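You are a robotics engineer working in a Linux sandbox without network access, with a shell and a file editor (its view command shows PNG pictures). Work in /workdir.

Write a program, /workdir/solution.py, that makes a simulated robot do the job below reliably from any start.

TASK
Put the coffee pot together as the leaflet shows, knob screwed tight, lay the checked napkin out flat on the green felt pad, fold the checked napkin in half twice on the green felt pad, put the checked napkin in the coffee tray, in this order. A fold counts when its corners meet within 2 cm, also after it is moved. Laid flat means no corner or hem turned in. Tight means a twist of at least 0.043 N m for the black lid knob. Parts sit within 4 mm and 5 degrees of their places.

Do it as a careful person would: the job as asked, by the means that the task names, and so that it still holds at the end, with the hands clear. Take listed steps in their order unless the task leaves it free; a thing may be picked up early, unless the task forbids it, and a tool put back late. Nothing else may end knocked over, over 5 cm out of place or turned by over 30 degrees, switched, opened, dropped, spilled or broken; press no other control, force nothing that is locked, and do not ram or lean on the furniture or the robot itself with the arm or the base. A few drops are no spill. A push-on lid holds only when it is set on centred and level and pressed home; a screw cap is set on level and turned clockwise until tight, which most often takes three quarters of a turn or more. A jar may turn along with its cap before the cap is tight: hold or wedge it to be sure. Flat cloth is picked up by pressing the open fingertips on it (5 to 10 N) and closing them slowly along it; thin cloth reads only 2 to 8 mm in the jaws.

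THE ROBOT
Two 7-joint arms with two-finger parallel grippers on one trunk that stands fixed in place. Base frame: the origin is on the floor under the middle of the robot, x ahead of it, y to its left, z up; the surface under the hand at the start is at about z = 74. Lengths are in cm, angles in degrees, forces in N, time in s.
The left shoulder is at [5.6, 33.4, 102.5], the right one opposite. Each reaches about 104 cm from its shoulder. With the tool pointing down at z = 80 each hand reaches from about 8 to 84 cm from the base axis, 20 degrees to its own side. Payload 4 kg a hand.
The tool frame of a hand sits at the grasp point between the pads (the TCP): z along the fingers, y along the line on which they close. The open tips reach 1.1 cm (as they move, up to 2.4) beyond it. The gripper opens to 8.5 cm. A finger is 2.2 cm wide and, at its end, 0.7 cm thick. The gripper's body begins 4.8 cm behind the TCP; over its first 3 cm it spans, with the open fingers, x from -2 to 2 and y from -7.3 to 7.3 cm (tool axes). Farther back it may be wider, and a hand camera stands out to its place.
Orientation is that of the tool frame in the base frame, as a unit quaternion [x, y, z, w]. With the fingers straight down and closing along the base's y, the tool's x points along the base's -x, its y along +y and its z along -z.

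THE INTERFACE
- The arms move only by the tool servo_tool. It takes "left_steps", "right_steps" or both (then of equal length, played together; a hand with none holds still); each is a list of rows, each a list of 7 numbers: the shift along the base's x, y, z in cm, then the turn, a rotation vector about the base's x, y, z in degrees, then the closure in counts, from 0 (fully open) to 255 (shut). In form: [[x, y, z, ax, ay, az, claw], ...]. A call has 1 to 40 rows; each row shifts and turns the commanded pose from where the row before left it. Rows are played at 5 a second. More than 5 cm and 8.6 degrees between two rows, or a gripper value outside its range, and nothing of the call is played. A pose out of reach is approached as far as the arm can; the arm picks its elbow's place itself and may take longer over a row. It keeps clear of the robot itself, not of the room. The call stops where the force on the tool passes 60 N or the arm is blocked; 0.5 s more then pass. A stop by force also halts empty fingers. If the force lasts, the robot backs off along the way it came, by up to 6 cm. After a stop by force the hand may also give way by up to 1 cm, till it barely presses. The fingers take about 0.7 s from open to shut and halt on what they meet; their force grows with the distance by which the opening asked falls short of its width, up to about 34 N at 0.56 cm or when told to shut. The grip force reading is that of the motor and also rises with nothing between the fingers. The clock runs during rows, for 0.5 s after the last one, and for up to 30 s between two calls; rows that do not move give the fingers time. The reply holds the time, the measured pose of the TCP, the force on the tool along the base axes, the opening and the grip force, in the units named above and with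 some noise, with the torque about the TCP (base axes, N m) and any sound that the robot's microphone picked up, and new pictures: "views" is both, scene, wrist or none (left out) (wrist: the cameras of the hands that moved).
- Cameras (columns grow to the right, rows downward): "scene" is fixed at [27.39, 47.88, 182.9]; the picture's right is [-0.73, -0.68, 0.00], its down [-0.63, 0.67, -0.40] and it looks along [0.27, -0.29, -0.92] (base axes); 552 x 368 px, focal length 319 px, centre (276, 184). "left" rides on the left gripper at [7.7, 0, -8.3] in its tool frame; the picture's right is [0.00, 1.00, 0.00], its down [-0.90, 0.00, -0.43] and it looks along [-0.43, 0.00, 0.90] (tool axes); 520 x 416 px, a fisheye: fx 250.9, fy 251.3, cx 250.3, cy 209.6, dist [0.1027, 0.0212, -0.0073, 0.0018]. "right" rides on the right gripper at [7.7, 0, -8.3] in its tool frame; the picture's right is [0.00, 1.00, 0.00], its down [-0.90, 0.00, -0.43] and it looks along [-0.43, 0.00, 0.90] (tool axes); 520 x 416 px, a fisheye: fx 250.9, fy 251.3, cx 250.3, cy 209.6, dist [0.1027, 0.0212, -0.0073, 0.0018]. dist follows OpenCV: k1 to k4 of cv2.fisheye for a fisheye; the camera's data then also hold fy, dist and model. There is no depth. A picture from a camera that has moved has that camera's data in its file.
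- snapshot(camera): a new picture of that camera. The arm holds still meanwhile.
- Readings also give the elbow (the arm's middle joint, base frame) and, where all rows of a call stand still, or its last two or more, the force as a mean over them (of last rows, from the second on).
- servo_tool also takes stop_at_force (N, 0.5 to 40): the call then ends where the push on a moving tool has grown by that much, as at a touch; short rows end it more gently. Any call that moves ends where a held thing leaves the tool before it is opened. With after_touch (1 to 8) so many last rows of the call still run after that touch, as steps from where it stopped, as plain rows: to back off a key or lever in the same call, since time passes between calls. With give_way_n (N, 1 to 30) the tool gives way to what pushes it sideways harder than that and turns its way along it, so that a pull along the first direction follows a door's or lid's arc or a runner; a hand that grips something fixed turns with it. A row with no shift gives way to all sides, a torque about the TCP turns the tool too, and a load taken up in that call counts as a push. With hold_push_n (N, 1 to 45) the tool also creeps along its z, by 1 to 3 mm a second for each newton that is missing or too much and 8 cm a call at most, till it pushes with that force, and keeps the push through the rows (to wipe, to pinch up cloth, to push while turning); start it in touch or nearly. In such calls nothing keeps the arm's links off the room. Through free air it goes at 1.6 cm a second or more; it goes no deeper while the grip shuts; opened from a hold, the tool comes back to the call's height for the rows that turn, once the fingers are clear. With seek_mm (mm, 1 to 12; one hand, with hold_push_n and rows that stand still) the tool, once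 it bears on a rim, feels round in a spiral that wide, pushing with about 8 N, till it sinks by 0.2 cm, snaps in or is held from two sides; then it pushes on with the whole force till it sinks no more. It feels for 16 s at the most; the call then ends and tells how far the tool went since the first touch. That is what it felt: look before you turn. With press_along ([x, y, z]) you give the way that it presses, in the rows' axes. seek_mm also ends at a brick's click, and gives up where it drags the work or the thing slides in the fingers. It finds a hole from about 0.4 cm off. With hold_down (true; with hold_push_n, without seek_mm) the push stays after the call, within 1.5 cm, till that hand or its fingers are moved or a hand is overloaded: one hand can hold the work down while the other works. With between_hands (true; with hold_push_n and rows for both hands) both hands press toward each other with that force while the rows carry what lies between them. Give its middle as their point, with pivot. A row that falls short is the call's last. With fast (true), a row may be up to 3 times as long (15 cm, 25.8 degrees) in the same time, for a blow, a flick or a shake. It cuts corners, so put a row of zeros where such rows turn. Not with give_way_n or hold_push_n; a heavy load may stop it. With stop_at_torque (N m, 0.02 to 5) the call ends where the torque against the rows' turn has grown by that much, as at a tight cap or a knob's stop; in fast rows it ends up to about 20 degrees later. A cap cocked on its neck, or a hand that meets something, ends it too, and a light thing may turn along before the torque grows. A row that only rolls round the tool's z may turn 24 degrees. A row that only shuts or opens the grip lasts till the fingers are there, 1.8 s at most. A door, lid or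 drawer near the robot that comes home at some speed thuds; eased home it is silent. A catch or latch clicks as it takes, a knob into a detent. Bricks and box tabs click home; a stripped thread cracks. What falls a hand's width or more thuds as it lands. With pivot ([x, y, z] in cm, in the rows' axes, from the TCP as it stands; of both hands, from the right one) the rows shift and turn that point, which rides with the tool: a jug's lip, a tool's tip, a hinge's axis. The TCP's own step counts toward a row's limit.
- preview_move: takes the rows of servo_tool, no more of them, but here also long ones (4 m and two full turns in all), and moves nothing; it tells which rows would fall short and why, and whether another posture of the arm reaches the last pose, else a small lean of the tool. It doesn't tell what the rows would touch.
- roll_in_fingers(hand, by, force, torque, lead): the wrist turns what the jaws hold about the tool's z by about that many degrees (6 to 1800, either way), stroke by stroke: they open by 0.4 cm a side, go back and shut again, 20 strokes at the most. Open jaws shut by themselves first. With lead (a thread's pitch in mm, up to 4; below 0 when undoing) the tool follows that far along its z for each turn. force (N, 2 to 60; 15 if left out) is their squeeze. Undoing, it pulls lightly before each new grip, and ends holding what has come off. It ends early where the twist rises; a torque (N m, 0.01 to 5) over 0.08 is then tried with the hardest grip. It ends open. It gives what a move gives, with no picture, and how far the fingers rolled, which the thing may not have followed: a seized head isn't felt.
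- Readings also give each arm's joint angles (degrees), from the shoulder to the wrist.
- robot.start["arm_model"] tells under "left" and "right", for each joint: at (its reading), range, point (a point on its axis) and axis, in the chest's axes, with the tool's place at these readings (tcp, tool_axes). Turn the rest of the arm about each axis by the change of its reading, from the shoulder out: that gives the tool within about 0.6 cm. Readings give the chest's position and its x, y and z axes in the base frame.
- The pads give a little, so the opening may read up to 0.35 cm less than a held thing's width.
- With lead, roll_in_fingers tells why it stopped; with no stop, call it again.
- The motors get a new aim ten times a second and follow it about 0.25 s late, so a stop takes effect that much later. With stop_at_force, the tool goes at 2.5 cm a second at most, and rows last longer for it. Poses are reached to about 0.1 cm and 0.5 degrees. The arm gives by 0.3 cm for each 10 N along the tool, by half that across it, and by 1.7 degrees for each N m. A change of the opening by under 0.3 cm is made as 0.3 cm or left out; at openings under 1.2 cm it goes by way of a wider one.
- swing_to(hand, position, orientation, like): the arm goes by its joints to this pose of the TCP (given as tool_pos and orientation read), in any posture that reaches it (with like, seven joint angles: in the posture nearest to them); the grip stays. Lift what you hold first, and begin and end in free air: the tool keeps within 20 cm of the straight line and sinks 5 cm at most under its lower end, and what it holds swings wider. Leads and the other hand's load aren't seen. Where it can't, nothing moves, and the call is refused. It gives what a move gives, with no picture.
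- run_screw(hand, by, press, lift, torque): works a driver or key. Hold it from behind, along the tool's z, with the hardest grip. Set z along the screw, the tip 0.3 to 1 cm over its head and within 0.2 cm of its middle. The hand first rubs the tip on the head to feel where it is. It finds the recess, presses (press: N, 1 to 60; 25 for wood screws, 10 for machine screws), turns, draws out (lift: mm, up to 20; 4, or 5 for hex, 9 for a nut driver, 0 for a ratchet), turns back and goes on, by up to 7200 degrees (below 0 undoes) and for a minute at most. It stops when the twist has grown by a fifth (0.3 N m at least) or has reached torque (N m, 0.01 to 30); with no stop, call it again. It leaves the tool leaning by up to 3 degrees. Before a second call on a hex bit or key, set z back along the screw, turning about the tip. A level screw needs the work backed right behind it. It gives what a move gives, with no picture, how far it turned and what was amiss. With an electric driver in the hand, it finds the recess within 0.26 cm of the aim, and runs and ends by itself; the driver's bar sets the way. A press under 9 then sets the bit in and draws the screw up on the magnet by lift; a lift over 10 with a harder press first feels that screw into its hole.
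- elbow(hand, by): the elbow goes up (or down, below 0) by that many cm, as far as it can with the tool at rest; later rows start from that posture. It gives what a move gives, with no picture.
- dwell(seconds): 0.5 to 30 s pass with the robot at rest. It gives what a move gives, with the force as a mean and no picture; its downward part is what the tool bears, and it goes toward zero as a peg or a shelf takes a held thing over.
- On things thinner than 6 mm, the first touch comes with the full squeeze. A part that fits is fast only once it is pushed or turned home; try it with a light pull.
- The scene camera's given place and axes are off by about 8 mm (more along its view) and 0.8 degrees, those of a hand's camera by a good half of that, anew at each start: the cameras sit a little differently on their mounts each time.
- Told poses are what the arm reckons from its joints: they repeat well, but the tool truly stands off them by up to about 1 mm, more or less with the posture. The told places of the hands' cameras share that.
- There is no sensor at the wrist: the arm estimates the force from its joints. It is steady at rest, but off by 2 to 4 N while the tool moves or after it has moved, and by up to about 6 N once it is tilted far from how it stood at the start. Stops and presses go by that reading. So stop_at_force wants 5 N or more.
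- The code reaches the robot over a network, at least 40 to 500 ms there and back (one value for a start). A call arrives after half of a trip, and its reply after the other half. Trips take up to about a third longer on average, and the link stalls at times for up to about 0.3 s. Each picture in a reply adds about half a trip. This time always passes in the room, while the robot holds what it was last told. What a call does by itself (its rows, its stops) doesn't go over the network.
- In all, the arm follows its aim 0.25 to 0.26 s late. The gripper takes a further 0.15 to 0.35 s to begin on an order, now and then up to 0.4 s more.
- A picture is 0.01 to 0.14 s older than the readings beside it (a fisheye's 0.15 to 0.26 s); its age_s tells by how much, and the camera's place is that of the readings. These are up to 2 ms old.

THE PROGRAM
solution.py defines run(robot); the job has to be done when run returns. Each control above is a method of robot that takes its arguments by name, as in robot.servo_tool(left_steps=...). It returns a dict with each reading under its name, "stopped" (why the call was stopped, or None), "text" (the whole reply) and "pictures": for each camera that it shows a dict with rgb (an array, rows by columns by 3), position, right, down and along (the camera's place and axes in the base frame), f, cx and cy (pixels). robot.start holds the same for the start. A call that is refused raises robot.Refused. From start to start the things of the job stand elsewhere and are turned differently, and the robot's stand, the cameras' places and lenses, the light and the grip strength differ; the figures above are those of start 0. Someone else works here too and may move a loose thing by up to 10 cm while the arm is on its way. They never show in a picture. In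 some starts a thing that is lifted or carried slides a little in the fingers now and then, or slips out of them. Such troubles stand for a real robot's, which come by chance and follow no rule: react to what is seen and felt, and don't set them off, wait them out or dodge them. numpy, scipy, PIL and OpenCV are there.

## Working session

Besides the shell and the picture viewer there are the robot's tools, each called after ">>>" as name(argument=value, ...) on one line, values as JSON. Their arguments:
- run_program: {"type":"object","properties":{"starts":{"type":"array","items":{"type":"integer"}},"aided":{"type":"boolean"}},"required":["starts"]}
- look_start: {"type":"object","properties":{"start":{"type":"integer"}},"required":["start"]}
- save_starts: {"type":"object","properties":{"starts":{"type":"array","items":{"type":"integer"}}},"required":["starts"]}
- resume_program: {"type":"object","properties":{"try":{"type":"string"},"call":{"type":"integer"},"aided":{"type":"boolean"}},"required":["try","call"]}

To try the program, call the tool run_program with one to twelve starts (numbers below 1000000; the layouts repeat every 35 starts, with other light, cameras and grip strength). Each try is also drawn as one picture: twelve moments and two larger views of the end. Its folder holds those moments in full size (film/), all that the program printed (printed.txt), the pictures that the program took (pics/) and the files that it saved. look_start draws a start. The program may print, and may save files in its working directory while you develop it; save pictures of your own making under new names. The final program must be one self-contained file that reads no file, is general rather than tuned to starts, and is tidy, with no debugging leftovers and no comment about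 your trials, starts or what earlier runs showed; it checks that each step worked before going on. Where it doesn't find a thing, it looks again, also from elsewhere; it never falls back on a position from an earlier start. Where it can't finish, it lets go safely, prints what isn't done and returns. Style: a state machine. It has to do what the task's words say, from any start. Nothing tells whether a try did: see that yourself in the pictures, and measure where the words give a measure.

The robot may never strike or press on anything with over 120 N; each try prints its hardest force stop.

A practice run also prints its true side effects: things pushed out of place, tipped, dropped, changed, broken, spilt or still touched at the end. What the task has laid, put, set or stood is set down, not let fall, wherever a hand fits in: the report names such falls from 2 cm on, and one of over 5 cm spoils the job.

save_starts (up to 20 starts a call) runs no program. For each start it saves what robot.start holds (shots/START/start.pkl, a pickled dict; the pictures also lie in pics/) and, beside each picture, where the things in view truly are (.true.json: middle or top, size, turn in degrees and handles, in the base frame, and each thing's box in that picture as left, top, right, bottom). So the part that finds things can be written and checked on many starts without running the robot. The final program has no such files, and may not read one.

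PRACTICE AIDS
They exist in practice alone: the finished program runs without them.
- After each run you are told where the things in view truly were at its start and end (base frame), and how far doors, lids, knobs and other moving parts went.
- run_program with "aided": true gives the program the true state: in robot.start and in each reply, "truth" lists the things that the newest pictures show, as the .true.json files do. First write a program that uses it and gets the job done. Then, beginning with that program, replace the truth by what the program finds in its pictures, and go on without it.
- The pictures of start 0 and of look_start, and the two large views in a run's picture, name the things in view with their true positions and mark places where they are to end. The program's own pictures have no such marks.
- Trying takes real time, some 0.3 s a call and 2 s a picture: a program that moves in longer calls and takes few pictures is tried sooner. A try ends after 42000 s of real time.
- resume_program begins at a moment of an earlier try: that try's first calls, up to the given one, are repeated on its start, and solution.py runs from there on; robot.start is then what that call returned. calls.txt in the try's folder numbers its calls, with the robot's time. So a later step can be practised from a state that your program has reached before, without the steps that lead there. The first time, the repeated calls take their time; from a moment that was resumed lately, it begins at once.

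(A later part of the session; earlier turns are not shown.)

```bash
cd /workdir; cat src/n_cloth.py
```

```text
# ---------------------------------------------------------------- handling the napkin

# A pinch of cloth: the middle between the fingertips, the bearing along which they close, their opening, the roll
# that sets the finger behind that bearing a little lower, and how far the wrist is to turn afterward.
Nip = namedtuple("Nip", "place across gap roll rotation", defaults=(0.0, 0.0))


def fingertips_at(point, axes, gap):
    """The goal that has the middle between the fingertips over the point, and their edges at its height."""
    return Goal(point - tip_length(gap) * axes[:, 2] + np.abs(axes[2, :2]) @ [1.1, 0.5] * UP, axes, gap)


def holds_cloth(arm):
    return arm.asked_gap == SHUT and 0.05 < arm.gap < 1.5


class ClothWork(Machine):
    """The moves that the machines which handle the napkin share."""

    def __init__(self, rig):
        super().__init__(rig)
        self.pad = rig.room.pad
        self.lookouts = itertools.cycle([self.pad.centre, self.room.tray.centre, *self.pad.place([(-5, -32), (-8, 20)])])

    def ease(self, arm, goal):
        """How well a goal suits the arm; below zero it is out of reach or too near something."""
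        camera = (goal.pos + WRIST_AND_CAMERA @ goal.axes.T)[:, 2].min() - PAD_TOP
        return min(arm.slack(goal), self.room.clearance(arm.outline(goal)) - 1.0, camera - 1.0, 2.0)

    def holding_goal(self, arm, tips, yaw, lean=(0, 0)):
        """The goal with the fingertips there that suits the arm, and leans as nearly as it can by lean."""
        changes = [np.zeros(2)] + [tilt * heading(way) for tilt in (12, 24, 36, 48) for way in range(0, 360, 45)]
        goals = [(norm(change), fingertips_at(tips, attitude(yaw, lean + change), SHUT)) for change in changes]
        return max(goals, key=lambda option: self.ease(arm, option[1]) - option[0] / 30)[1]

    def hover(self, goals):
        for arm in sorted(goals, key=lambda arm: norm(arm.pos[:2] - self.pad.centre)):
            self.rig.travel(arm, arm.within_reach(goals[arm]._replace(pos=goals[arm].pos + 6 * UP)))

    def check_hold(self, arms):
        if not all(map(holds_cloth, arms)):
            raise Trouble("the fingers do not hold the cloth")

    def bear(self, paths, **options):
        """Carries the cloth along {arm: goals}. Cloth that settles in the jaws stops the robot, so it sets out again."""
        for _ in range(4):
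            stopped = self.rig.move(paths, **options)
            if not stopped:
                return
            if max(norm(arm.force) for arm in paths) > 12:
                break
            paths = {arm: path[int(np.argmin([norm(goal.pos - arm.pos) for goal in path])):] for arm, path in paths.items()}
            paths = {arm: path[-min(map(len, paths.values())):] for arm, path in paths.items()}
        raise Trouble(stopped)

    def shove(self, poses, touches, gap=SHUT, yaw=0):
        """Slides the cloth through the poses (x, y, yaw), pressing lightly at {arm: place on the cloth}."""
        frames = [Rectangle(pose[:2], pose[2], None) for ends in itertools.pairwise(poses) for pose in np.linspace(*ends, 4)]
        paths = {arm: [fingertips_at(at(frame.place(touch), PAD_TOP + 0.25), attitude(frame.yaw + yaw), gap) for frame in frames]
                 for arm, touch in touches.items()}
        self.hover({arm: path[0] for arm, path in paths.items()})
        self.rig.move({arm: [Goal(path[0].pos + UP), path[0]] for arm, path in paths.items()})
        self.rig.move({arm: [path[0]] * 2 + path for arm, path in paths.items()}, step=1.0, hold_push_n=4)
        self.rig.move({arm: [Goal(arm.pos + 5 * UP)] for arm in paths})

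    def look_at_cloth(self):
        """Looks where the napkin is expected, and from there on until all of it is in the picture."""
        self.park(self.rig.left)
        for _ in range(4):
            lean = np.interp(self.room.napkin[0], [64, 88], [8, 30])
            view = self.rig.look(self.rig.right, viewpoint(at(self.room.napkin - [4, 0], PAD_TOP), 42, 0, (lean, 0)))
            try:
                cloth = Cloth(view, self.room.napkin, self.room)
            except Trouble:
                self.room.napkin = next(self.lookouts)
                continue
            astray, self.room.napkin = norm(cloth.centre - self.room.napkin), cloth.centre
            if astray < (15 if cloth.whole else 4):
                return cloth
        raise Trouble("the napkin is not in sight")

    def abandon(self):
        """Sets down whatever cloth is still held before it lets go."""
        holders = [arm for arm in self.rig.arms if holds_cloth(arm) and arm.pos[2] > PAD_TOP + 8]
        for height in range(5, 25, 3) if holders else ():
            onto_table = max(self.pad.centre[0] - 8 - min(arm.pos[0] for arm in holders), 0)
            goals = {arm: arm.goal._replace(pos=at(arm.pos[:2] + [onto_table, 0], PAD_TOP + height)) for arm in holders}
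            if all(self.ease(arm, goal) > 0 for arm, goal in goals.items()):
                self.rig.move({arm: [goal] for arm, goal in goals.items()}, step=2)
                break
        super().abandon()

    def recover(self):
        self.abandon()
        for arm in self.rig.arms:
            self.park(arm)
        return self.begin


class Spreading(ClothWork):
    """Lifts the napkin by ever better points and lays it out again, until it lies flat on the pad."""

    patience = 36

    def __init__(self, rig):
        super().__init__(rig)
        self.cloth = self.shape = self.plan = None
        self.misses = self.strokes = 0
        self.areas = []
        self.chance = np.random.default_rng(0)

    def nip_at(self, tip):
        """A pinch of the very tip, with one finger beside the cloth; after a miss, askew or with both fingers on it."""
        inside, skew, gap, roll = ((1.6, 0, 4.6, 2.5), (1.5, 25, 5, 2), (1.5, -25, 5, 2), (4, 45, 4, 0))[self.misses % 4]
        return Nip(tip.place + inside * heading(tip.inward + skew * (roll > 0)), tip.inward + skew, gap, roll)

    def worth(self, one, other):
        """How good two tips are to lift the napkin by: best are the two ends of one hem."""
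        span = other.place - one.place
        beside = np.mean((self.cloth.cells - one.place) @ heading(bearing(span) + 90) > 0)
        beside = min(beside, 1 - beside)
        if not 17 < norm(span) < 38 or beside > 0.3:
            return -np.inf
        corners = np.clip((np.array([one.likeness, other.likeness]) - 0.3) / 0.45, 0, 1)
        one_hem = corners.min() * (abs(one.stripes - other.stripes) == 1)
        return (corners.sum() + 0.5 * one_hem - 1.5 * beside + min(norm(span), 30) / 30 + 0.3 * abs(unit(span)[1])
                - (one.place[0] + other.place[0]) / 400 + 0.2 * max(self.misses - 1, 0) * self.chance.normal())

    def pinch_options(self, arm, nip):
        """(merit, goal) for each way in which the arm can make the nip."""
        ground = min(self.room.ground(nip.place + out * heading(nip.across)) for out in (-2.5, 2.5))
        for yaw, tilt in itertools.product((nip.across - 90, nip.across + 90), range(-36, 37, 12)):
            lean = tilt * heading(nip.across - 90) + nip.roll * heading(nip.across)
            goal = fingertips_at(at(nip.place, ground + 0.05), attitude(yaw, lean), nip.gap)
            ease = min(arm.slack(goal._replace(pos=goal.pos + 3 * UP)), self.ease(arm, goal))
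            wound = abs(arm.unwound(yaw, nip.place) + nip.rotation + 15 * arm.side)
            if ease > 0:
                yield ease - abs(tilt) / 6 - max(wound - 100, 0) / 15, goal

    def plan_pinch(self, nips):
        """The easiest {arm: goal} for the pinches {arm: nip}; None if there is none."""
        plans = []
        for choice in itertools.product(*(self.pinch_options(arm, nip) for arm, nip in nips.items())):
            merits, goals = zip(*choice)
            plans.append((sum(merits), dict(zip(nips, goals))))
        return next((goals for _, goals in sorted(plans, key=lambda plan: -plan[0]) if room_between(goals) > 1), None)

    def plan_lay(self, one, other):
        """The pinches of two tips, and how far each hand then turns for the napkin to trail toward the robot."""
        for left, right in sorted(((one, other), (other, one)), key=lambda pair: -pair[0].place[1]):
            swing = wrap(90 - bearing(left.place - right.place))
            turned_over = (self.cloth.centre - right.place) @ heading(-swing) > 0
            nips = {self.rig.left: self.nip_at(left), self.rig.right: self.nip_at(right)}
            rotations = {arm: swing - turned_over * np.clip(2 * wrap(nip.across + swing), -80, 80) for arm, nip in nips.items()}
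            nips = {arm: nip._replace(rotation=rotations[arm]) for arm, nip in nips.items()}
            if abs(swing) < 115 and (goals := self.plan_pinch(nips)):
                note("plan", swing, turned_over)
                return goals, rotations
        return None

    def pinch(self, goals):
        """Presses the open fingertips on the cloth at {arm: goal}, shuts them slowly and lifts a little."""
        self.misses += 1
        self.hover(goals)
        self.rig.move({arm: [goal._replace(pos=goal.pos + UP), goal] for arm, goal in goals.items()})
        for share in (0.35, 0.0):
            rows = {arm: [[0.0, 0.0, -0.001 * bool(k), 0.0, 0.0, 0.0, counts(np.interp(k, [0, 5], [arm.gap, share * goal.gap]))]
                          for k in range(8)] for arm, goal in goals.items()}
            self.rig.play(rows, hold_push_n=7)
        self.bear({arm: [Goal(goal.pos + 3 * UP)] for arm, goal in goals.items()}, step=1.5)
        note("pinched", [arm.gap for arm in goals], "variant", self.misses - 1)
        self.check_hold(goals)

    def release(self, arms):
        """Opens the fingers, with the lower one staying where it is, and draws them back."""
        paths = {}
        for arm in arms:
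            opened = arm.pos + 1.3 * arm.axes[2, 1] * arm.axes[:, 1]
            clear = opened - 4.5 * arm.axes[:, 2]
            paths[arm] = [arm.within_reach(Goal(pos, arm.axes, 2.8)) for pos in [opened] * 4 + [clear, clear + 3 * UP]]
        self.bear(paths, step=1.5)
        self.misses = 0

    # The states.

    def begin(self):
        return self.assess

    def assess(self):
        self.cloth = cloth = self.look_at_cloth()
        self.shape = shape = cloth.quadrangle()
        note("CLOTH area", cloth.area, "open", TRUTH.get("checked napkin", {}).get("lies_open"), shape.hems, shape.missing, shape.waviness, TRUTH.get("checked napkin", {}).get("own_corners"))
        if np.abs(shape.hems - SIDE).max() < 1.5 and shape.waviness < 1.6 and shape.missing.max() < 3.5:
            if self.pad.beyond(shape.corners).max() > -1.3 or abs(shape.yaw) > 5:
                return self.square_up
            if shape.missing.max() < (0.9 if self.strokes else CURLED) and shape.waviness < 1.0:
                return None
            if shape.missing.max() >= CURLED and self.strokes < 2:
                return self.smooth
        self.strokes = 0
        self.areas.append(cloth.area)
        stuck = len(self.areas) > 3 and max(self.areas[-3:]) < min(self.areas[-4] + 40, 0.7 * SIDE ** 2)
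        if cloth.area > 0.31 * SIDE ** 2 and not stuck:
            pairs = [(self.worth(*pair), pair) for pair in itertools.combinations(cloth.tips(), 2)]
            for worth, pair in sorted(pairs, key=lambda option: -option[0]):
                self.plan = np.isfinite(worth) and self.plan_lay(*pair)
                if self.plan:
                    note("PAIR", min(t.likeness for t in pair) > .55, *pair)
                    return self.lay_by_two
        self.areas.clear()
        return self.lay_by_one

    def lay_by_one(self):
        """Hangs the napkin from one tip, which undoes its tangles, and draws it out along the pad."""
        arm, middle = self.rig.right, self.cloth.centre
        tips = sorted(self.cloth.tips(), key=lambda tip: -max(tip.likeness, 0.5) + (self.misses > 1) * self.chance.normal())
        nips = [self.nip_at(tip)._replace(rotation=wrap(-90 - tip.inward, 180)) for tip in tips]
        for nip in nips + [Nip(middle, bearing(arm.outward(middle)) + 90, 6)]:
            if goals := self.plan_pinch({arm: nip}):
                break
        else:
            raise Trouble("no part of the napkin is within reach")
        note("ONE", Tip(nip.place - 1.6 * heading(nip.across), float(nip.across), 0.0, 0))
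        self.pinch(goals)
        yaw = yaw_and_lean(arm.axes)[0] + nip.rotation
        end = at(self.pad.centre + [-3, 14], PAD_TOP + 1)
        way = [at(nip.place, PAD_TOP + 36), end + [0, -45, 46], end + [0, -22, 23], end]
        self.bear({arm: [self.holding_goal(arm, point, yaw) for point in way[:2]]}, rest=3)
        self.check_hold([arm])
        self.bear({arm: [self.holding_goal(arm, point, yaw) for point in way[2:]]}, step=3.5)
        self.release([arm])
        self.room.napkin = end[:2] + [0, -18]
        return self.assess

    def lay_by_two(self):
        """Hangs the napkin from two tips, pulls it taut, and draws it onto the pad over the table's edge."""
        def abreast(*stations):
            return {arm: [self.holding_goal(arm, at(self.pad.centre + [x, arm.side * width / 2 - 0.7], PAD_TOP + z), yaws[arm])
                          for x, z in stations] for arm in goals}

        rig, (goals, rotations) = self.rig, self.plan
        self.pinch(goals)
        self.room.napkin = self.pad.centre
        yaws = {arm: arm.unwound(yaw_and_lean(arm.axes)[0], arm.pos) for arm in goals}
        middle = (rig.left.pos + rig.right.pos) / 2
        width = max(norm(rig.left.fingertips - rig.right.fingertips) - 2, 17)
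        self.bear({arm: [arm.within_reach(Goal(at(0.95 * arm.pos + 0.05 * middle, PAD_TOP + 14), arm.axes))] for arm in goals})
        self.check_hold(goals)
        yaws = {arm: np.clip(yaw + rotations[arm] + 15 * arm.side, -135, 135) - 15 * arm.side for arm, yaw in yaws.items()}
        self.bear(abreast((-8, 37)), rest=2)
        self.check_hold(goals)
        rig.move({rig.right: [Goal(rig.right.pos + [0, width - 42, 0])]}, step=0.4, stop_at_force=7)
        width = norm(rig.left.fingertips - rig.right.fingertips) - 0.6
        note("STRETCH", width + 0.6, rig.left.force, rig.right.force)
        self.check_hold(goals)
        self.bear(abreast((TABLE_EDGE - 4, 36), (TABLE_EDGE - 4, 19)), step=3, rest=3)
        self.bear(abreast((TABLE_EDGE + 14, 7), (13.5, 1)), step=2.5)
        self.release(goals)
        return self.assess

    def square_up(self):
        """Presses lightly with both hands, and so slides the napkin straight and to the middle of the pad."""
        self.shove([[*self.shape.centre, self.shape.yaw], [*self.pad.place([-1, -1.5]), self.pad.yaw]],
                   {arm: [0, 10 * arm.side] for arm in self.rig.arms})
        self.room.napkin = self.pad.centre
        return self.assess

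    def smooth(self):
        """Strokes the curled corners out toward their tips, just high enough not to drag the cloth."""
        for arm, ends in ((self.rig.left, (2, 3)), (self.rig.right, (0, 1))):
            for corner in (self.shape.corners[k] for k in ends if self.shape.missing[k] >= CURLED):
                self.park(self.rig.other(arm))
                inward = unit(self.shape.centre - corner)
                goal = self.holding_goal(arm, at(corner, PAD_TOP), wrap(bearing(inward) + 90, 180))
                path = [goal._replace(pos=goal.pos + at(inside * inward, height))
                        for inside, height in ((7, 1.5), (7, 0.35), (3, 0.35), (0, 0.25), (-1.5, 0.25), (-1.5, 3))]
                self.hover({arm: path[1]})
                self.rig.move({arm: path}, step=1.2)
        self.strokes += 1
        return self.assess
```

```bash
cd /workdir; cat src/a_geom.py src/b_view.py src/c_arm.py
```

```text
"""Puts the coffee pot together, then spreads, folds and stows the checked napkin.

Lengths are in cm, angles in degrees, forces in N, all in the robot's base frame.
The file runs from the ground up: geometry, cameras, arms, perception, and last the
state machine that does the job.
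"""
import contextlib
import itertools
from collections import Counter, namedtuple

import cv2
import numpy as np
from scipy import ndimage
from scipy.optimize import least_squares
from scipy.spatial.transform import Rotation

TABLE = 74.0
PAD_TOP = TABLE + 0.4
TABLE_EDGE = -22.0  # from the middle of the pad
UP = np.array([0.0, 0.0, 1.0])


# ---------------------------------------------------------------- geometry

def norm(v):
    return np.linalg.norm(v, axis=-1)


def unit(v):
    v = np.asarray(v, float)
    return v / (norm(v)[..., None] + 1e-12)


def heading(angle):
    """Unit vector(s) in the plane."""
    return np.stack([np.cos(np.radians(angle)), np.sin(np.radians(angle))], -1)


def bearing(v):
    v = np.asarray(v, float)
    return np.degrees(np.arctan2(v[..., 1], v[..., 0]))


def wrap(angle, period=360.0):
    return (angle + period / 2) % period - period / 2


def at(xy, z):
    """The point(s) over xy at height z."""
    xy = np.asarray(xy, float)[..., :2]
    return np.concatenate([xy, np.broadcast_to(z, xy.shape[:-1])[..., None]], -1)


def turn(rotvec):
    return Rotation.from_rotvec(rotvec, degrees=True).as_matrix()


def rotvec_of(matrix):
    return Rotation.from_matrix(matrix).as_rotvec(degrees=True)


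def attitude(yaw, lean=(0.0, 0.0)):
    """Tool axes with the camera toward yaw and the fingers swung from straight down by lean."""
    return turn([lean[1], -lean[0], 0.0]) @ turn(UP * yaw) @ np.diag([1.0, -1.0, -1.0])


def yaw_and_lean(axes):
    """Inverse of attitude."""
    lean = unit(axes[:2, 2]) * np.degrees(np.arccos(np.clip(-axes[2, 2], -1, 1)))
    return float(bearing(turn([-lean[1], lean[0], 0.0]) @ axes[:, 0])), lean


# ---------------------------------------------------------------- the hand and its camera

OPEN, SHUT = 8.53, 0.0
CAMERA_AT = np.array([7.7, 0.0, -8.3])

Goal = namedtuple("Goal", "pos axes gap", defaults=(None, None, None))


def tip_length(gap):
    """How far the fingertips reach beyond the TCP: they swing on links of 5.7 cm."""
    return 2.4 - 5.715 + np.sqrt(5.715 ** 2 - (gap / 2 - 0.62) ** 2)


def box_points(xs, ys, zs, count=3):
    return np.array(list(itertools.product(*(np.linspace(*span, count) for span in (xs, ys, zs)))))


def gripper_solids(gap, count=3):
    """Convex pieces of the gripper as points in the tool frame: body, fingertips, fingers and links."""
    half, tip = gap / 2, tip_length(gap)
    solids = [box_points((-3.2, 3.2), (-4.0, 4.0), (-12.0, -7.0), count)]
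    for side in ([1, 1, 1], [1, -1, 1]):
        knuckle = box_points((-1.5, 1.5), (half, half + 3.0), (tip - 5.8, tip - 4.2), count)
        solids += [side * box_points((-1.1, 1.1), (half, half + 0.8), (tip - 4.0, tip), count),
                   side * np.r_[box_points((-1.1, 1.1), (half, half + 1.4), (tip - 2.5, tip - 1.5), count), knuckle],
                   side * np.r_[box_points((-2.0, 2.0), (0.6, 6.8), (-9.5, -8.0), count), knuckle]]
    return solids


class View:
    """A picture from a hand's fisheye camera, with the correction of that camera's mount."""

    def __init__(self, picture, arm):
        self.rgb = np.ascontiguousarray(picture["rgb"], np.uint8)
        self.focal = np.array([picture["f"], picture["fy"]])
        self.middle = np.array([picture["cx"], picture["cy"]]) - 0.5
        self.lens = np.r_[np.array(picture["dist"])[::-1], 1.0]
        u, _, v = np.linalg.svd(np.c_[picture["right"], picture["down"], picture["along"]])
        self.told = np.array(picture["position"], float), u @ v
        self.tool = Goal(arm.pos, arm.axes, arm.gap)
        self.remount(arm.mount)
        self.mask_hand(4 if arm.mount.any() else 20)

    def remount(self, mount):
        """mount: shift (cm) and turn (degrees) of the camera from its told place, in its own axes."""
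        origin, axes = self.told
        self.origin, self.axes = origin + axes @ mount[:3], axes @ turn(mount[3:])

    def mask_hand(self, margin):
        """Marks the pixels that show the room and not the camera's own gripper."""
        self.free = np.zeros(self.rgb.shape[:2], np.uint8)
        cv2.circle(self.free, tuple(map(int, self.middle)), int(1.17 * self.focal[0]), 1, -1)
        for solid in gripper_solids(self.tool.gap, 4):
            hull = cv2.convexHull(self.project(self.tool.pos + solid @ self.tool.axes.T).astype(np.int32))
            cv2.fillConvexPoly(self.free, hull, 0)
            cv2.polylines(self.free, [hull], True, 0, 2 * margin)

    def project(self, points):
        local = (np.asarray(points, float) - self.origin) @ self.axes
        off_axis = norm(local[..., :2]) + 1e-9
        angle = np.minimum(np.arctan2(off_axis, local[..., 2]), 1.5)
        radius = angle * np.polyval(self.lens, angle ** 2)
        return local[..., :2] * (radius / off_axis)[..., None] * self.focal + self.middle

    def rays(self, pixels):
        flat = (np.asarray(pixels, float) - self.middle) / self.focal
        angles = np.linspace(0, 1.5, 1500)
        angle = np.interp(norm(flat), angles * np.polyval(self.lens, angles ** 2), angles)
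        return np.concatenate([unit(flat) * np.sin(angle)[..., None], np.cos(angle)[..., None]], -1) @ self.axes.T

    def on_plane(self, pixels, z):
        rays = self.rays(pixels)
        return self.origin + rays * ((z - self.origin[2]) / rays[..., 2])[..., None]

    def colours(self, points):
        """The colours at a two-dimensional array of points, and which of them are in sight."""
        pixels = self.project(points).astype(np.float32)
        rgb = cv2.remap(self.rgb.astype(np.float32), pixels, None, cv2.INTER_LINEAR, borderMode=cv2.BORDER_REPLICATE)
        return rgb, cv2.remap(self.free, pixels, None, cv2.INTER_NEAREST) > 0


class Chart:
    """A square raster over the table: rows run along x, columns along y."""

    def __init__(self, centre, half, cell):
        self.cell = cell
        self.corner = np.asarray(centre, float)[:2] - half
        self.xy = self.place(np.moveaxis(np.indices((int(2 * half / cell) + 1,) * 2), 0, -1))

    def place(self, index):
        return self.corner + np.asarray(index) * self.cell

    def read(self, layer, xy):
        """A layer's values at the given places; zero beyond the chart."""
        index = (np.asarray(xy)[..., :2] - self.corner) / self.cell
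        values = ndimage.map_coordinates(np.asarray(layer, np.float32), index.reshape(-1, 2).T, order=1)
        return values.reshape(index.shape[:-1])

    def blur(self, layer, sigma):
        return cv2.GaussianBlur(np.asarray(layer, np.float32), (0, 0), sigma / self.cell)

    def depth(self, mask):
        """How far inside the mask each cell lies."""
        return self.cell * cv2.distanceTransform(mask.astype(np.uint8), cv2.DIST_L2, 5)

    def peak(self, layer):
        index = np.unravel_index(np.argmax(layer), layer.shape)
        return self.place(index), float(layer[index])


def lightness(rgb):
    return np.log(rgb.mean(-1) + 15)


def blueness(rgb):
    return (rgb[..., 2] - rgb[..., 0]) / (rgb[..., 2] + rgb[..., 0] + 30)


def greenness(rgb):
    return (rgb[..., 1] - np.maximum(rgb[..., 0], rgb[..., 2] * 0.9)) / (rgb[..., 1] + 20)


def redness(rgb):
    return (rgb[..., 0] + rgb[..., 2] - 2 * rgb[..., 1]) / (rgb.sum(-1) + 45)


def yellowness(rgb):
    return (rgb[..., 1] - rgb[..., 2]) / (rgb[..., 1] + rgb[..., 2] + 30)


def largest(mask):
    labels, count = ndimage.label(mask)
    return labels == 1 + np.argmax(np.bincount(labels.ravel(), minlength=2)[1:]) if count else mask


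def falling_edges(view, points, outward, reach, feature, least):
    """Pixels where the feature drops most along short lines through the points, and which lines have one."""
    offsets = np.linspace(-reach, reach, 41)
    rgb, seen = view.colours(points[:, None] + offsets[:, None] * outward[:, None])
    pixel = norm(points.mean(0) - view.origin) / view.focal[0]
    sigma = max(0.8 * pixel / (offsets[1] - offsets[0]), 0.7)
    drop = -2.5 * sigma * ndimage.gaussian_filter1d(feature(rgb), sigma, axis=1, order=1, mode="nearest")
    best = np.argmax(drop[:, 1:-1], 1) + 1
    before, top, after = (drop[np.arange(len(best)), best + k] for k in (-1, 0, 1))
    fine = best + np.clip(0.5 * (after - before) / np.maximum(2 * top - before - after, 1e-9), -1, 1)
    found = seen.all(1) & (top > least) & (top >= before) & (top >= after)
    return view.project(points + np.interp(fine, range(41), offsets)[:, None] * outward), found


# ---------------------------------------------------------------- arms

WRIST_AND_CAMERA = np.concatenate([box_points((5.0, 10.3), (-2.5, 2.5), (-13.0, -7.0)),
                                   box_points((4.0, 8.0), (-4.5, 4.5), (-22.0, -15.0))]
                                  + [at(4.6 * heading(np.arange(0, 360, 45)), z) for z in range(-35, -10, 4)])


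class Trouble(Exception):
    """A step did not go as planned."""


class Spoilt(Exception):
    """The napkin is in disorder, and has to be laid out anew."""


def counts(gap):
    return float(np.clip(255 * (1 - gap / OPEN), 0, 255))


class Arm:
    """One arm's latest readings, and what it can reach."""

    def __init__(self, name, start):
        self.name = name
        self.side = 1 if name == "left" else -1
        model = start["arm_model"][name]
        joints = np.array(model["point"], float)
        self.shoulder = np.array(start["chest position"]) + at(joints[0], joints[1][2])
        self.upper, self.fore = norm(joints[3] - joints[1]), norm(joints[5] - joints[3])
        self.hand = norm(np.array(model["tcp"]) - joints[5])
        self.mount = np.zeros(6)
        self.read(start)
        self.asked_gap = self.gap if start[name + "_grip_force"] < 5 else SHUT

    def read(self, reply):
        self.pos = np.array(reply[self.name + "_tool_pos"], float)
        self.axes = Rotation.from_quat(reply[self.name + "_orientation"]).as_matrix()
        self.force = np.array(reply[self.name + "_contact_force"], float)
        self.torque = np.array(reply[self.name + "_torque"], float)
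        self.gap = reply[self.name + "_finger_gap"]
        self.joints = np.array(reply[self.name + "_joint angles"], float)

    @property
    def goal(self):
        return Goal(self.pos, self.axes, self.asked_gap)

    @property
    def fingertips(self):
        return self.pos + tip_length(self.gap) * self.axes[:, 2]

    def outward(self, point):
        return unit(np.asarray(point)[:2] - self.shoulder[:2])

    def unwound(self, yaw, pos, lean=(0.0, 0.0)):
        """The same yaw, within the half turn that the wrist has on either side."""
        axes = attitude(0.0, lean)
        elbow, wrist = self.forearm(Goal(at(pos, pos[2] if len(pos) > 2 else TABLE), axes))
        middle = -bearing((wrist - elbow) @ axes)
        return middle + wrap(yaw - middle)

    def forearm(self, goal):
        """Where elbow and wrist are at the goal, with the elbow up."""
        wrist = goal.pos - self.hand * goal.axes[:, 2]
        span = wrist - self.shoulder
        along = (norm(span) ** 2 + self.upper ** 2 - self.fore ** 2) / (2 * norm(span))
        lift = np.cross(unit(span), unit(np.cross(UP, span)))
        return self.shoulder + along * unit(span) + np.sqrt(max(self.upper ** 2 - along ** 2, 0)) * lift, wrist

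    def posture(self, goal):
        """The joint angles at the goal, with the elbow up."""
        elbow, wrist = self.forearm(goal)
        upper, fore, tool = unit(elbow - self.shoulder), unit(wrist - elbow), goal.axes[:, 2]
        out = at(self.outward(wrist), 0)
        left = np.cross(UP, out)
        pitches = [bearing([link[2], link @ out]) % 360 for link in (upper, fore)]
        return [bearing(out), wrap(pitches[0]), 0, wrap(pitches[1] - pitches[0]), -bearing([tool @ np.cross(left, fore), tool @ left]),
                np.degrees(np.arccos(tool @ fore)), bearing(fore @ goal.axes)]

    def slack(self, goal):
        """Margin to the arm's nearest limit; 3 degrees count as 1 cm."""
        elbow, wrist = self.forearm(goal)
        span = wrist - self.shoulder
        forearm = unit(wrist - elbow) @ goal.axes
        bend, roll = np.degrees(np.arccos(np.clip(forearm[2], -1, 1))), abs(bearing(forearm))
        return min(self.upper + self.fore - 0.5 - norm(span), norm(span) - 25, norm(span[:2]) - 18,
                   (113 - bend) / 3, (bend - 12) / 3, (165 - roll) / 3)

    def outline(self, goal, load=None):
        """Points on forearm and hand at the goal, and on the load, which is given in the tool frame."""
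        local = np.concatenate(gripper_solids(goal.gap) + [WRIST_AND_CAMERA] + ([] if load is None else [load]))
        forearm = np.linspace(*self.forearm(goal), 7)[:, None] + 4.5 * np.r_[np.eye(3), -np.eye(3)]
        return np.r_[goal.pos + local @ goal.axes.T, forearm.reshape(-1, 3)]

    def within_reach(self, goal):
        """The goal, drawn in toward the shoulder if the arm is too short for it."""
        span = goal.pos - self.hand * goal.axes[:, 2] - self.shoulder
        level = np.sqrt(max((self.upper + self.fore - 1.0) ** 2 - span[2] ** 2, 0))
        return goal._replace(pos=goal.pos - at(unit(span[:2]), 0) * max(norm(span[:2]) - level, 0))


def goals_between(arm, start, goal, count):
    """Even steps from one full goal to another, turning the way that the wrist allows."""
    ends = []
    for end in (start, goal):
        yaw, lean = yaw_and_lean(end.axes)
        ends.append(np.r_[end.pos, arm.unwound(yaw, end.pos, lean), lean, end.gap])
    return [Goal(step[:3], attitude(step[3], step[4:6]), step[6]) for step in np.linspace(*ends, count + 1)]


def rows_between(arm, start, goal, count):
    return [[*map(float, then.pos - now.pos), *map(float, rotvec_of(then.axes @ now.axes.T)), counts(then.gap)]
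            for now, then in itertools.pairwise(goals_between(arm, start, goal, count))]


def room_between(goals):
    """The room between the two arms at {arm: goal}, beyond what the robot keeps between its links."""
    if len(goals) < 2:
        return np.inf
    hands = [arm.outline(goal)[::2] for arm, goal in goals.items()]
    links = [np.concatenate([np.linspace(*ends, 12) for ends in itertools.pairwise(
        [arm.shoulder, *arm.forearm(goal), goal.pos - 14 * goal.axes[:, 2]])]) for arm, goal in goals.items()]
    return min(norm(hands[0][:, None] - hands[1]).min() - 2.3, norm(links[0][:, None] - links[1]).min() - 15)


class Room:
    """Where things were last seen. The hands must keep clear of posts (upright cylinders), the leaflet and the tray's walls."""

    def __init__(self):
        self.pad = self.tray = self.napkin = None
        self.posts = {}

    def ground(self, xy):
        return PAD_TOP if self.pad.beyond(xy) < 0 else TRAY_FLOOR if self.tray.beyond(xy) < 0 else TABLE

    def clearance(self, points, ignore=()):
        least = 10.0
        for name, posts in self.posts.items():
            for xy, radius, top in () if name in ignore else posts:
                aside, above = norm(points[:, :2] - xy[:2]) - radius, points[:, 2] - top
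                least = min(least, np.maximum(aside, above).min())
        if self.pad is not None:
            x, y, z = (points - at(self.pad.centre, TABLE)).T
            least = min(least, np.max([25 + 0.35 * z - x, np.abs(y - 18) - 30, z - 27], 0).min())
        if self.tray is not None and "tray" not in ignore:
            least = min(least, np.maximum(np.abs(self.tray.beyond(points) + 0.3) - 0.3, points[:, 2] - TRAY_RIM).min())
        return least


class Rig:
    """The robot's controls, in terms of goals in the base frame."""

    def __init__(self, robot):
        self.robot = robot
        self.room = Room()
        self.left, self.right = self.arms = Arm("left", robot.start), Arm("right", robot.start)

    def other(self, arm):
        return self.right if arm is self.left else self.left

    def call(self, control, **arguments):
        reply = getattr(self.robot, control)(**arguments)
        for arm in self.arms:
            arm.read(reply)
        return reply

    def play(self, rows, **options):
        """Plays {arm: rows}; returns why the robot stopped early, or None."""
        for first in range(0, len(next(iter(rows.values()))), 40):
            batch = {arm: own[first:first + 40] for arm, own in rows.items()}
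            reply = self.call("servo_tool", **{arm.name + "_steps": own for arm, own in batch.items()}, **options)
            for arm, own in batch.items():
                arm.asked_gap = OPEN * (1 - own[-1][6] / 255)
            if reply["stopped"]:
                return reply["stopped"]
        return None

    def move(self, paths, step=4.5, rest=0, **options):
        """Leads each arm of {arm: goals} through its goals, in step; what a goal leaves out stays."""
        now = {arm: arm.goal for arm in paths}
        rows = {arm: [] for arm in paths}
        for goals in zip(*paths.values()):
            then = {arm: Goal(*(old if new is None else new for old, new in zip(now[arm], goal)))
                    for arm, goal in zip(paths, goals)}
            trial = np.concatenate([rows_between(arm, now[arm], then[arm], 4) for arm in paths])
            count = int(4 * max(norm(trial[:, :3]).max() / step, norm(trial[:, 3:6]).max() / min(3 * step, 8))) + 1
            for arm in paths:
                rows[arm] += rows_between(arm, now[arm], then[arm], count)
            now = then
        for arm in paths:
            rows[arm] += [[0.0] * 6 + [counts(now[arm].gap)]] * rest
        stopped = self.play(rows, **options)
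        if not stopped and any(norm(arm.pos - now[arm].pos) > 1.0 for arm in paths):
            return "the move fell short"
        return stopped

    def go(self, paths, **options):
        """A move that has to arrive."""
        stopped = self.move(paths, **options)
        if stopped:
            raise Trouble(stopped)

    def settle(self, arm, goal, step=1.0):
        """Ends exactly at the goal: after a push, the first move is off by what the arm gave."""
        for _ in range(3):
            self.move({arm: [goal]}, step=step, rest=1)
            if norm(arm.pos - goal.pos) < 0.12:
                break

    def route(self, arm, goal, load=None, ignore=()):
        """Goals that lead up, across and down to the goal, as low as what stands between allows."""
        def margin(here):
            return min(self.room.clearance(arm.outline(here, load), ignore), arm.slack(here) + 2, 2.0)

        def worst(start, end):
            return min(map(margin, goals_between(arm, start, end, 5 + int(norm(end.pos - start.pos) / 3))))

        start = arm.goal
        if margin(goal) > 0.3 and arm.slack(goal) > -0.6:
            for height in min(start.pos[2], goal.pos[2]) + np.arange(0, 40, 3.0):
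                first, second = (arm.within_reach(end._replace(pos=at(end.pos, max(end.pos[2], height))))
                                 for end in (start, goal))
                if (worst(first, second) > max(min(margin(start), margin(goal)) - 0.3, 0.3)
                        and worst(start, first) > min(margin(start) - 0.3, 0.5) and worst(second, goal) > 0.3):
                    return [first, second, goal]
        raise Trouble("no clear way for the %s hand" % arm.name)

    def travel(self, arm, goal, load=None, ignore=(), step=4.5):
        self.go({arm: self.route(arm, goal, load, ignore)}, step=step, rest=2)

    def look(self, arm, goal):
        self.travel(arm, arm.within_reach(goal))
        return self.picture(arm)

    def grip(self, arm, gap):
        return self.play({arm: [[0.0] * 6 + [counts(gap)]]})

    def swing(self, arm, goal):
        """Goes by the joints to the goal, with the elbow up."""
        self.call("swing_to", hand=arm.name, position=[float(c) for c in goal.pos],
                  orientation=[float(c) for c in Rotation.from_matrix(goal.axes).as_quat()],
                  like=[float(angle) for angle in arm.posture(goal)])

    def picture(self, arm):
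        return View(self.robot.snapshot(camera=arm.name)["pictures"][arm.name], arm)


def viewpoint(target, distance, yaw=0.0, lean=None):
    """A goal that shows the target in the middle of the part of the picture that the fingers leave free."""
    axes = attitude(yaw, 14 * heading(yaw) if lean is None else lean)
    sight = np.array([-np.sin(np.radians(14)), 0.0, np.cos(np.radians(14))])
    return Goal(target - axes @ (CAMERA_AT + distance * sight), axes, OPEN)
```

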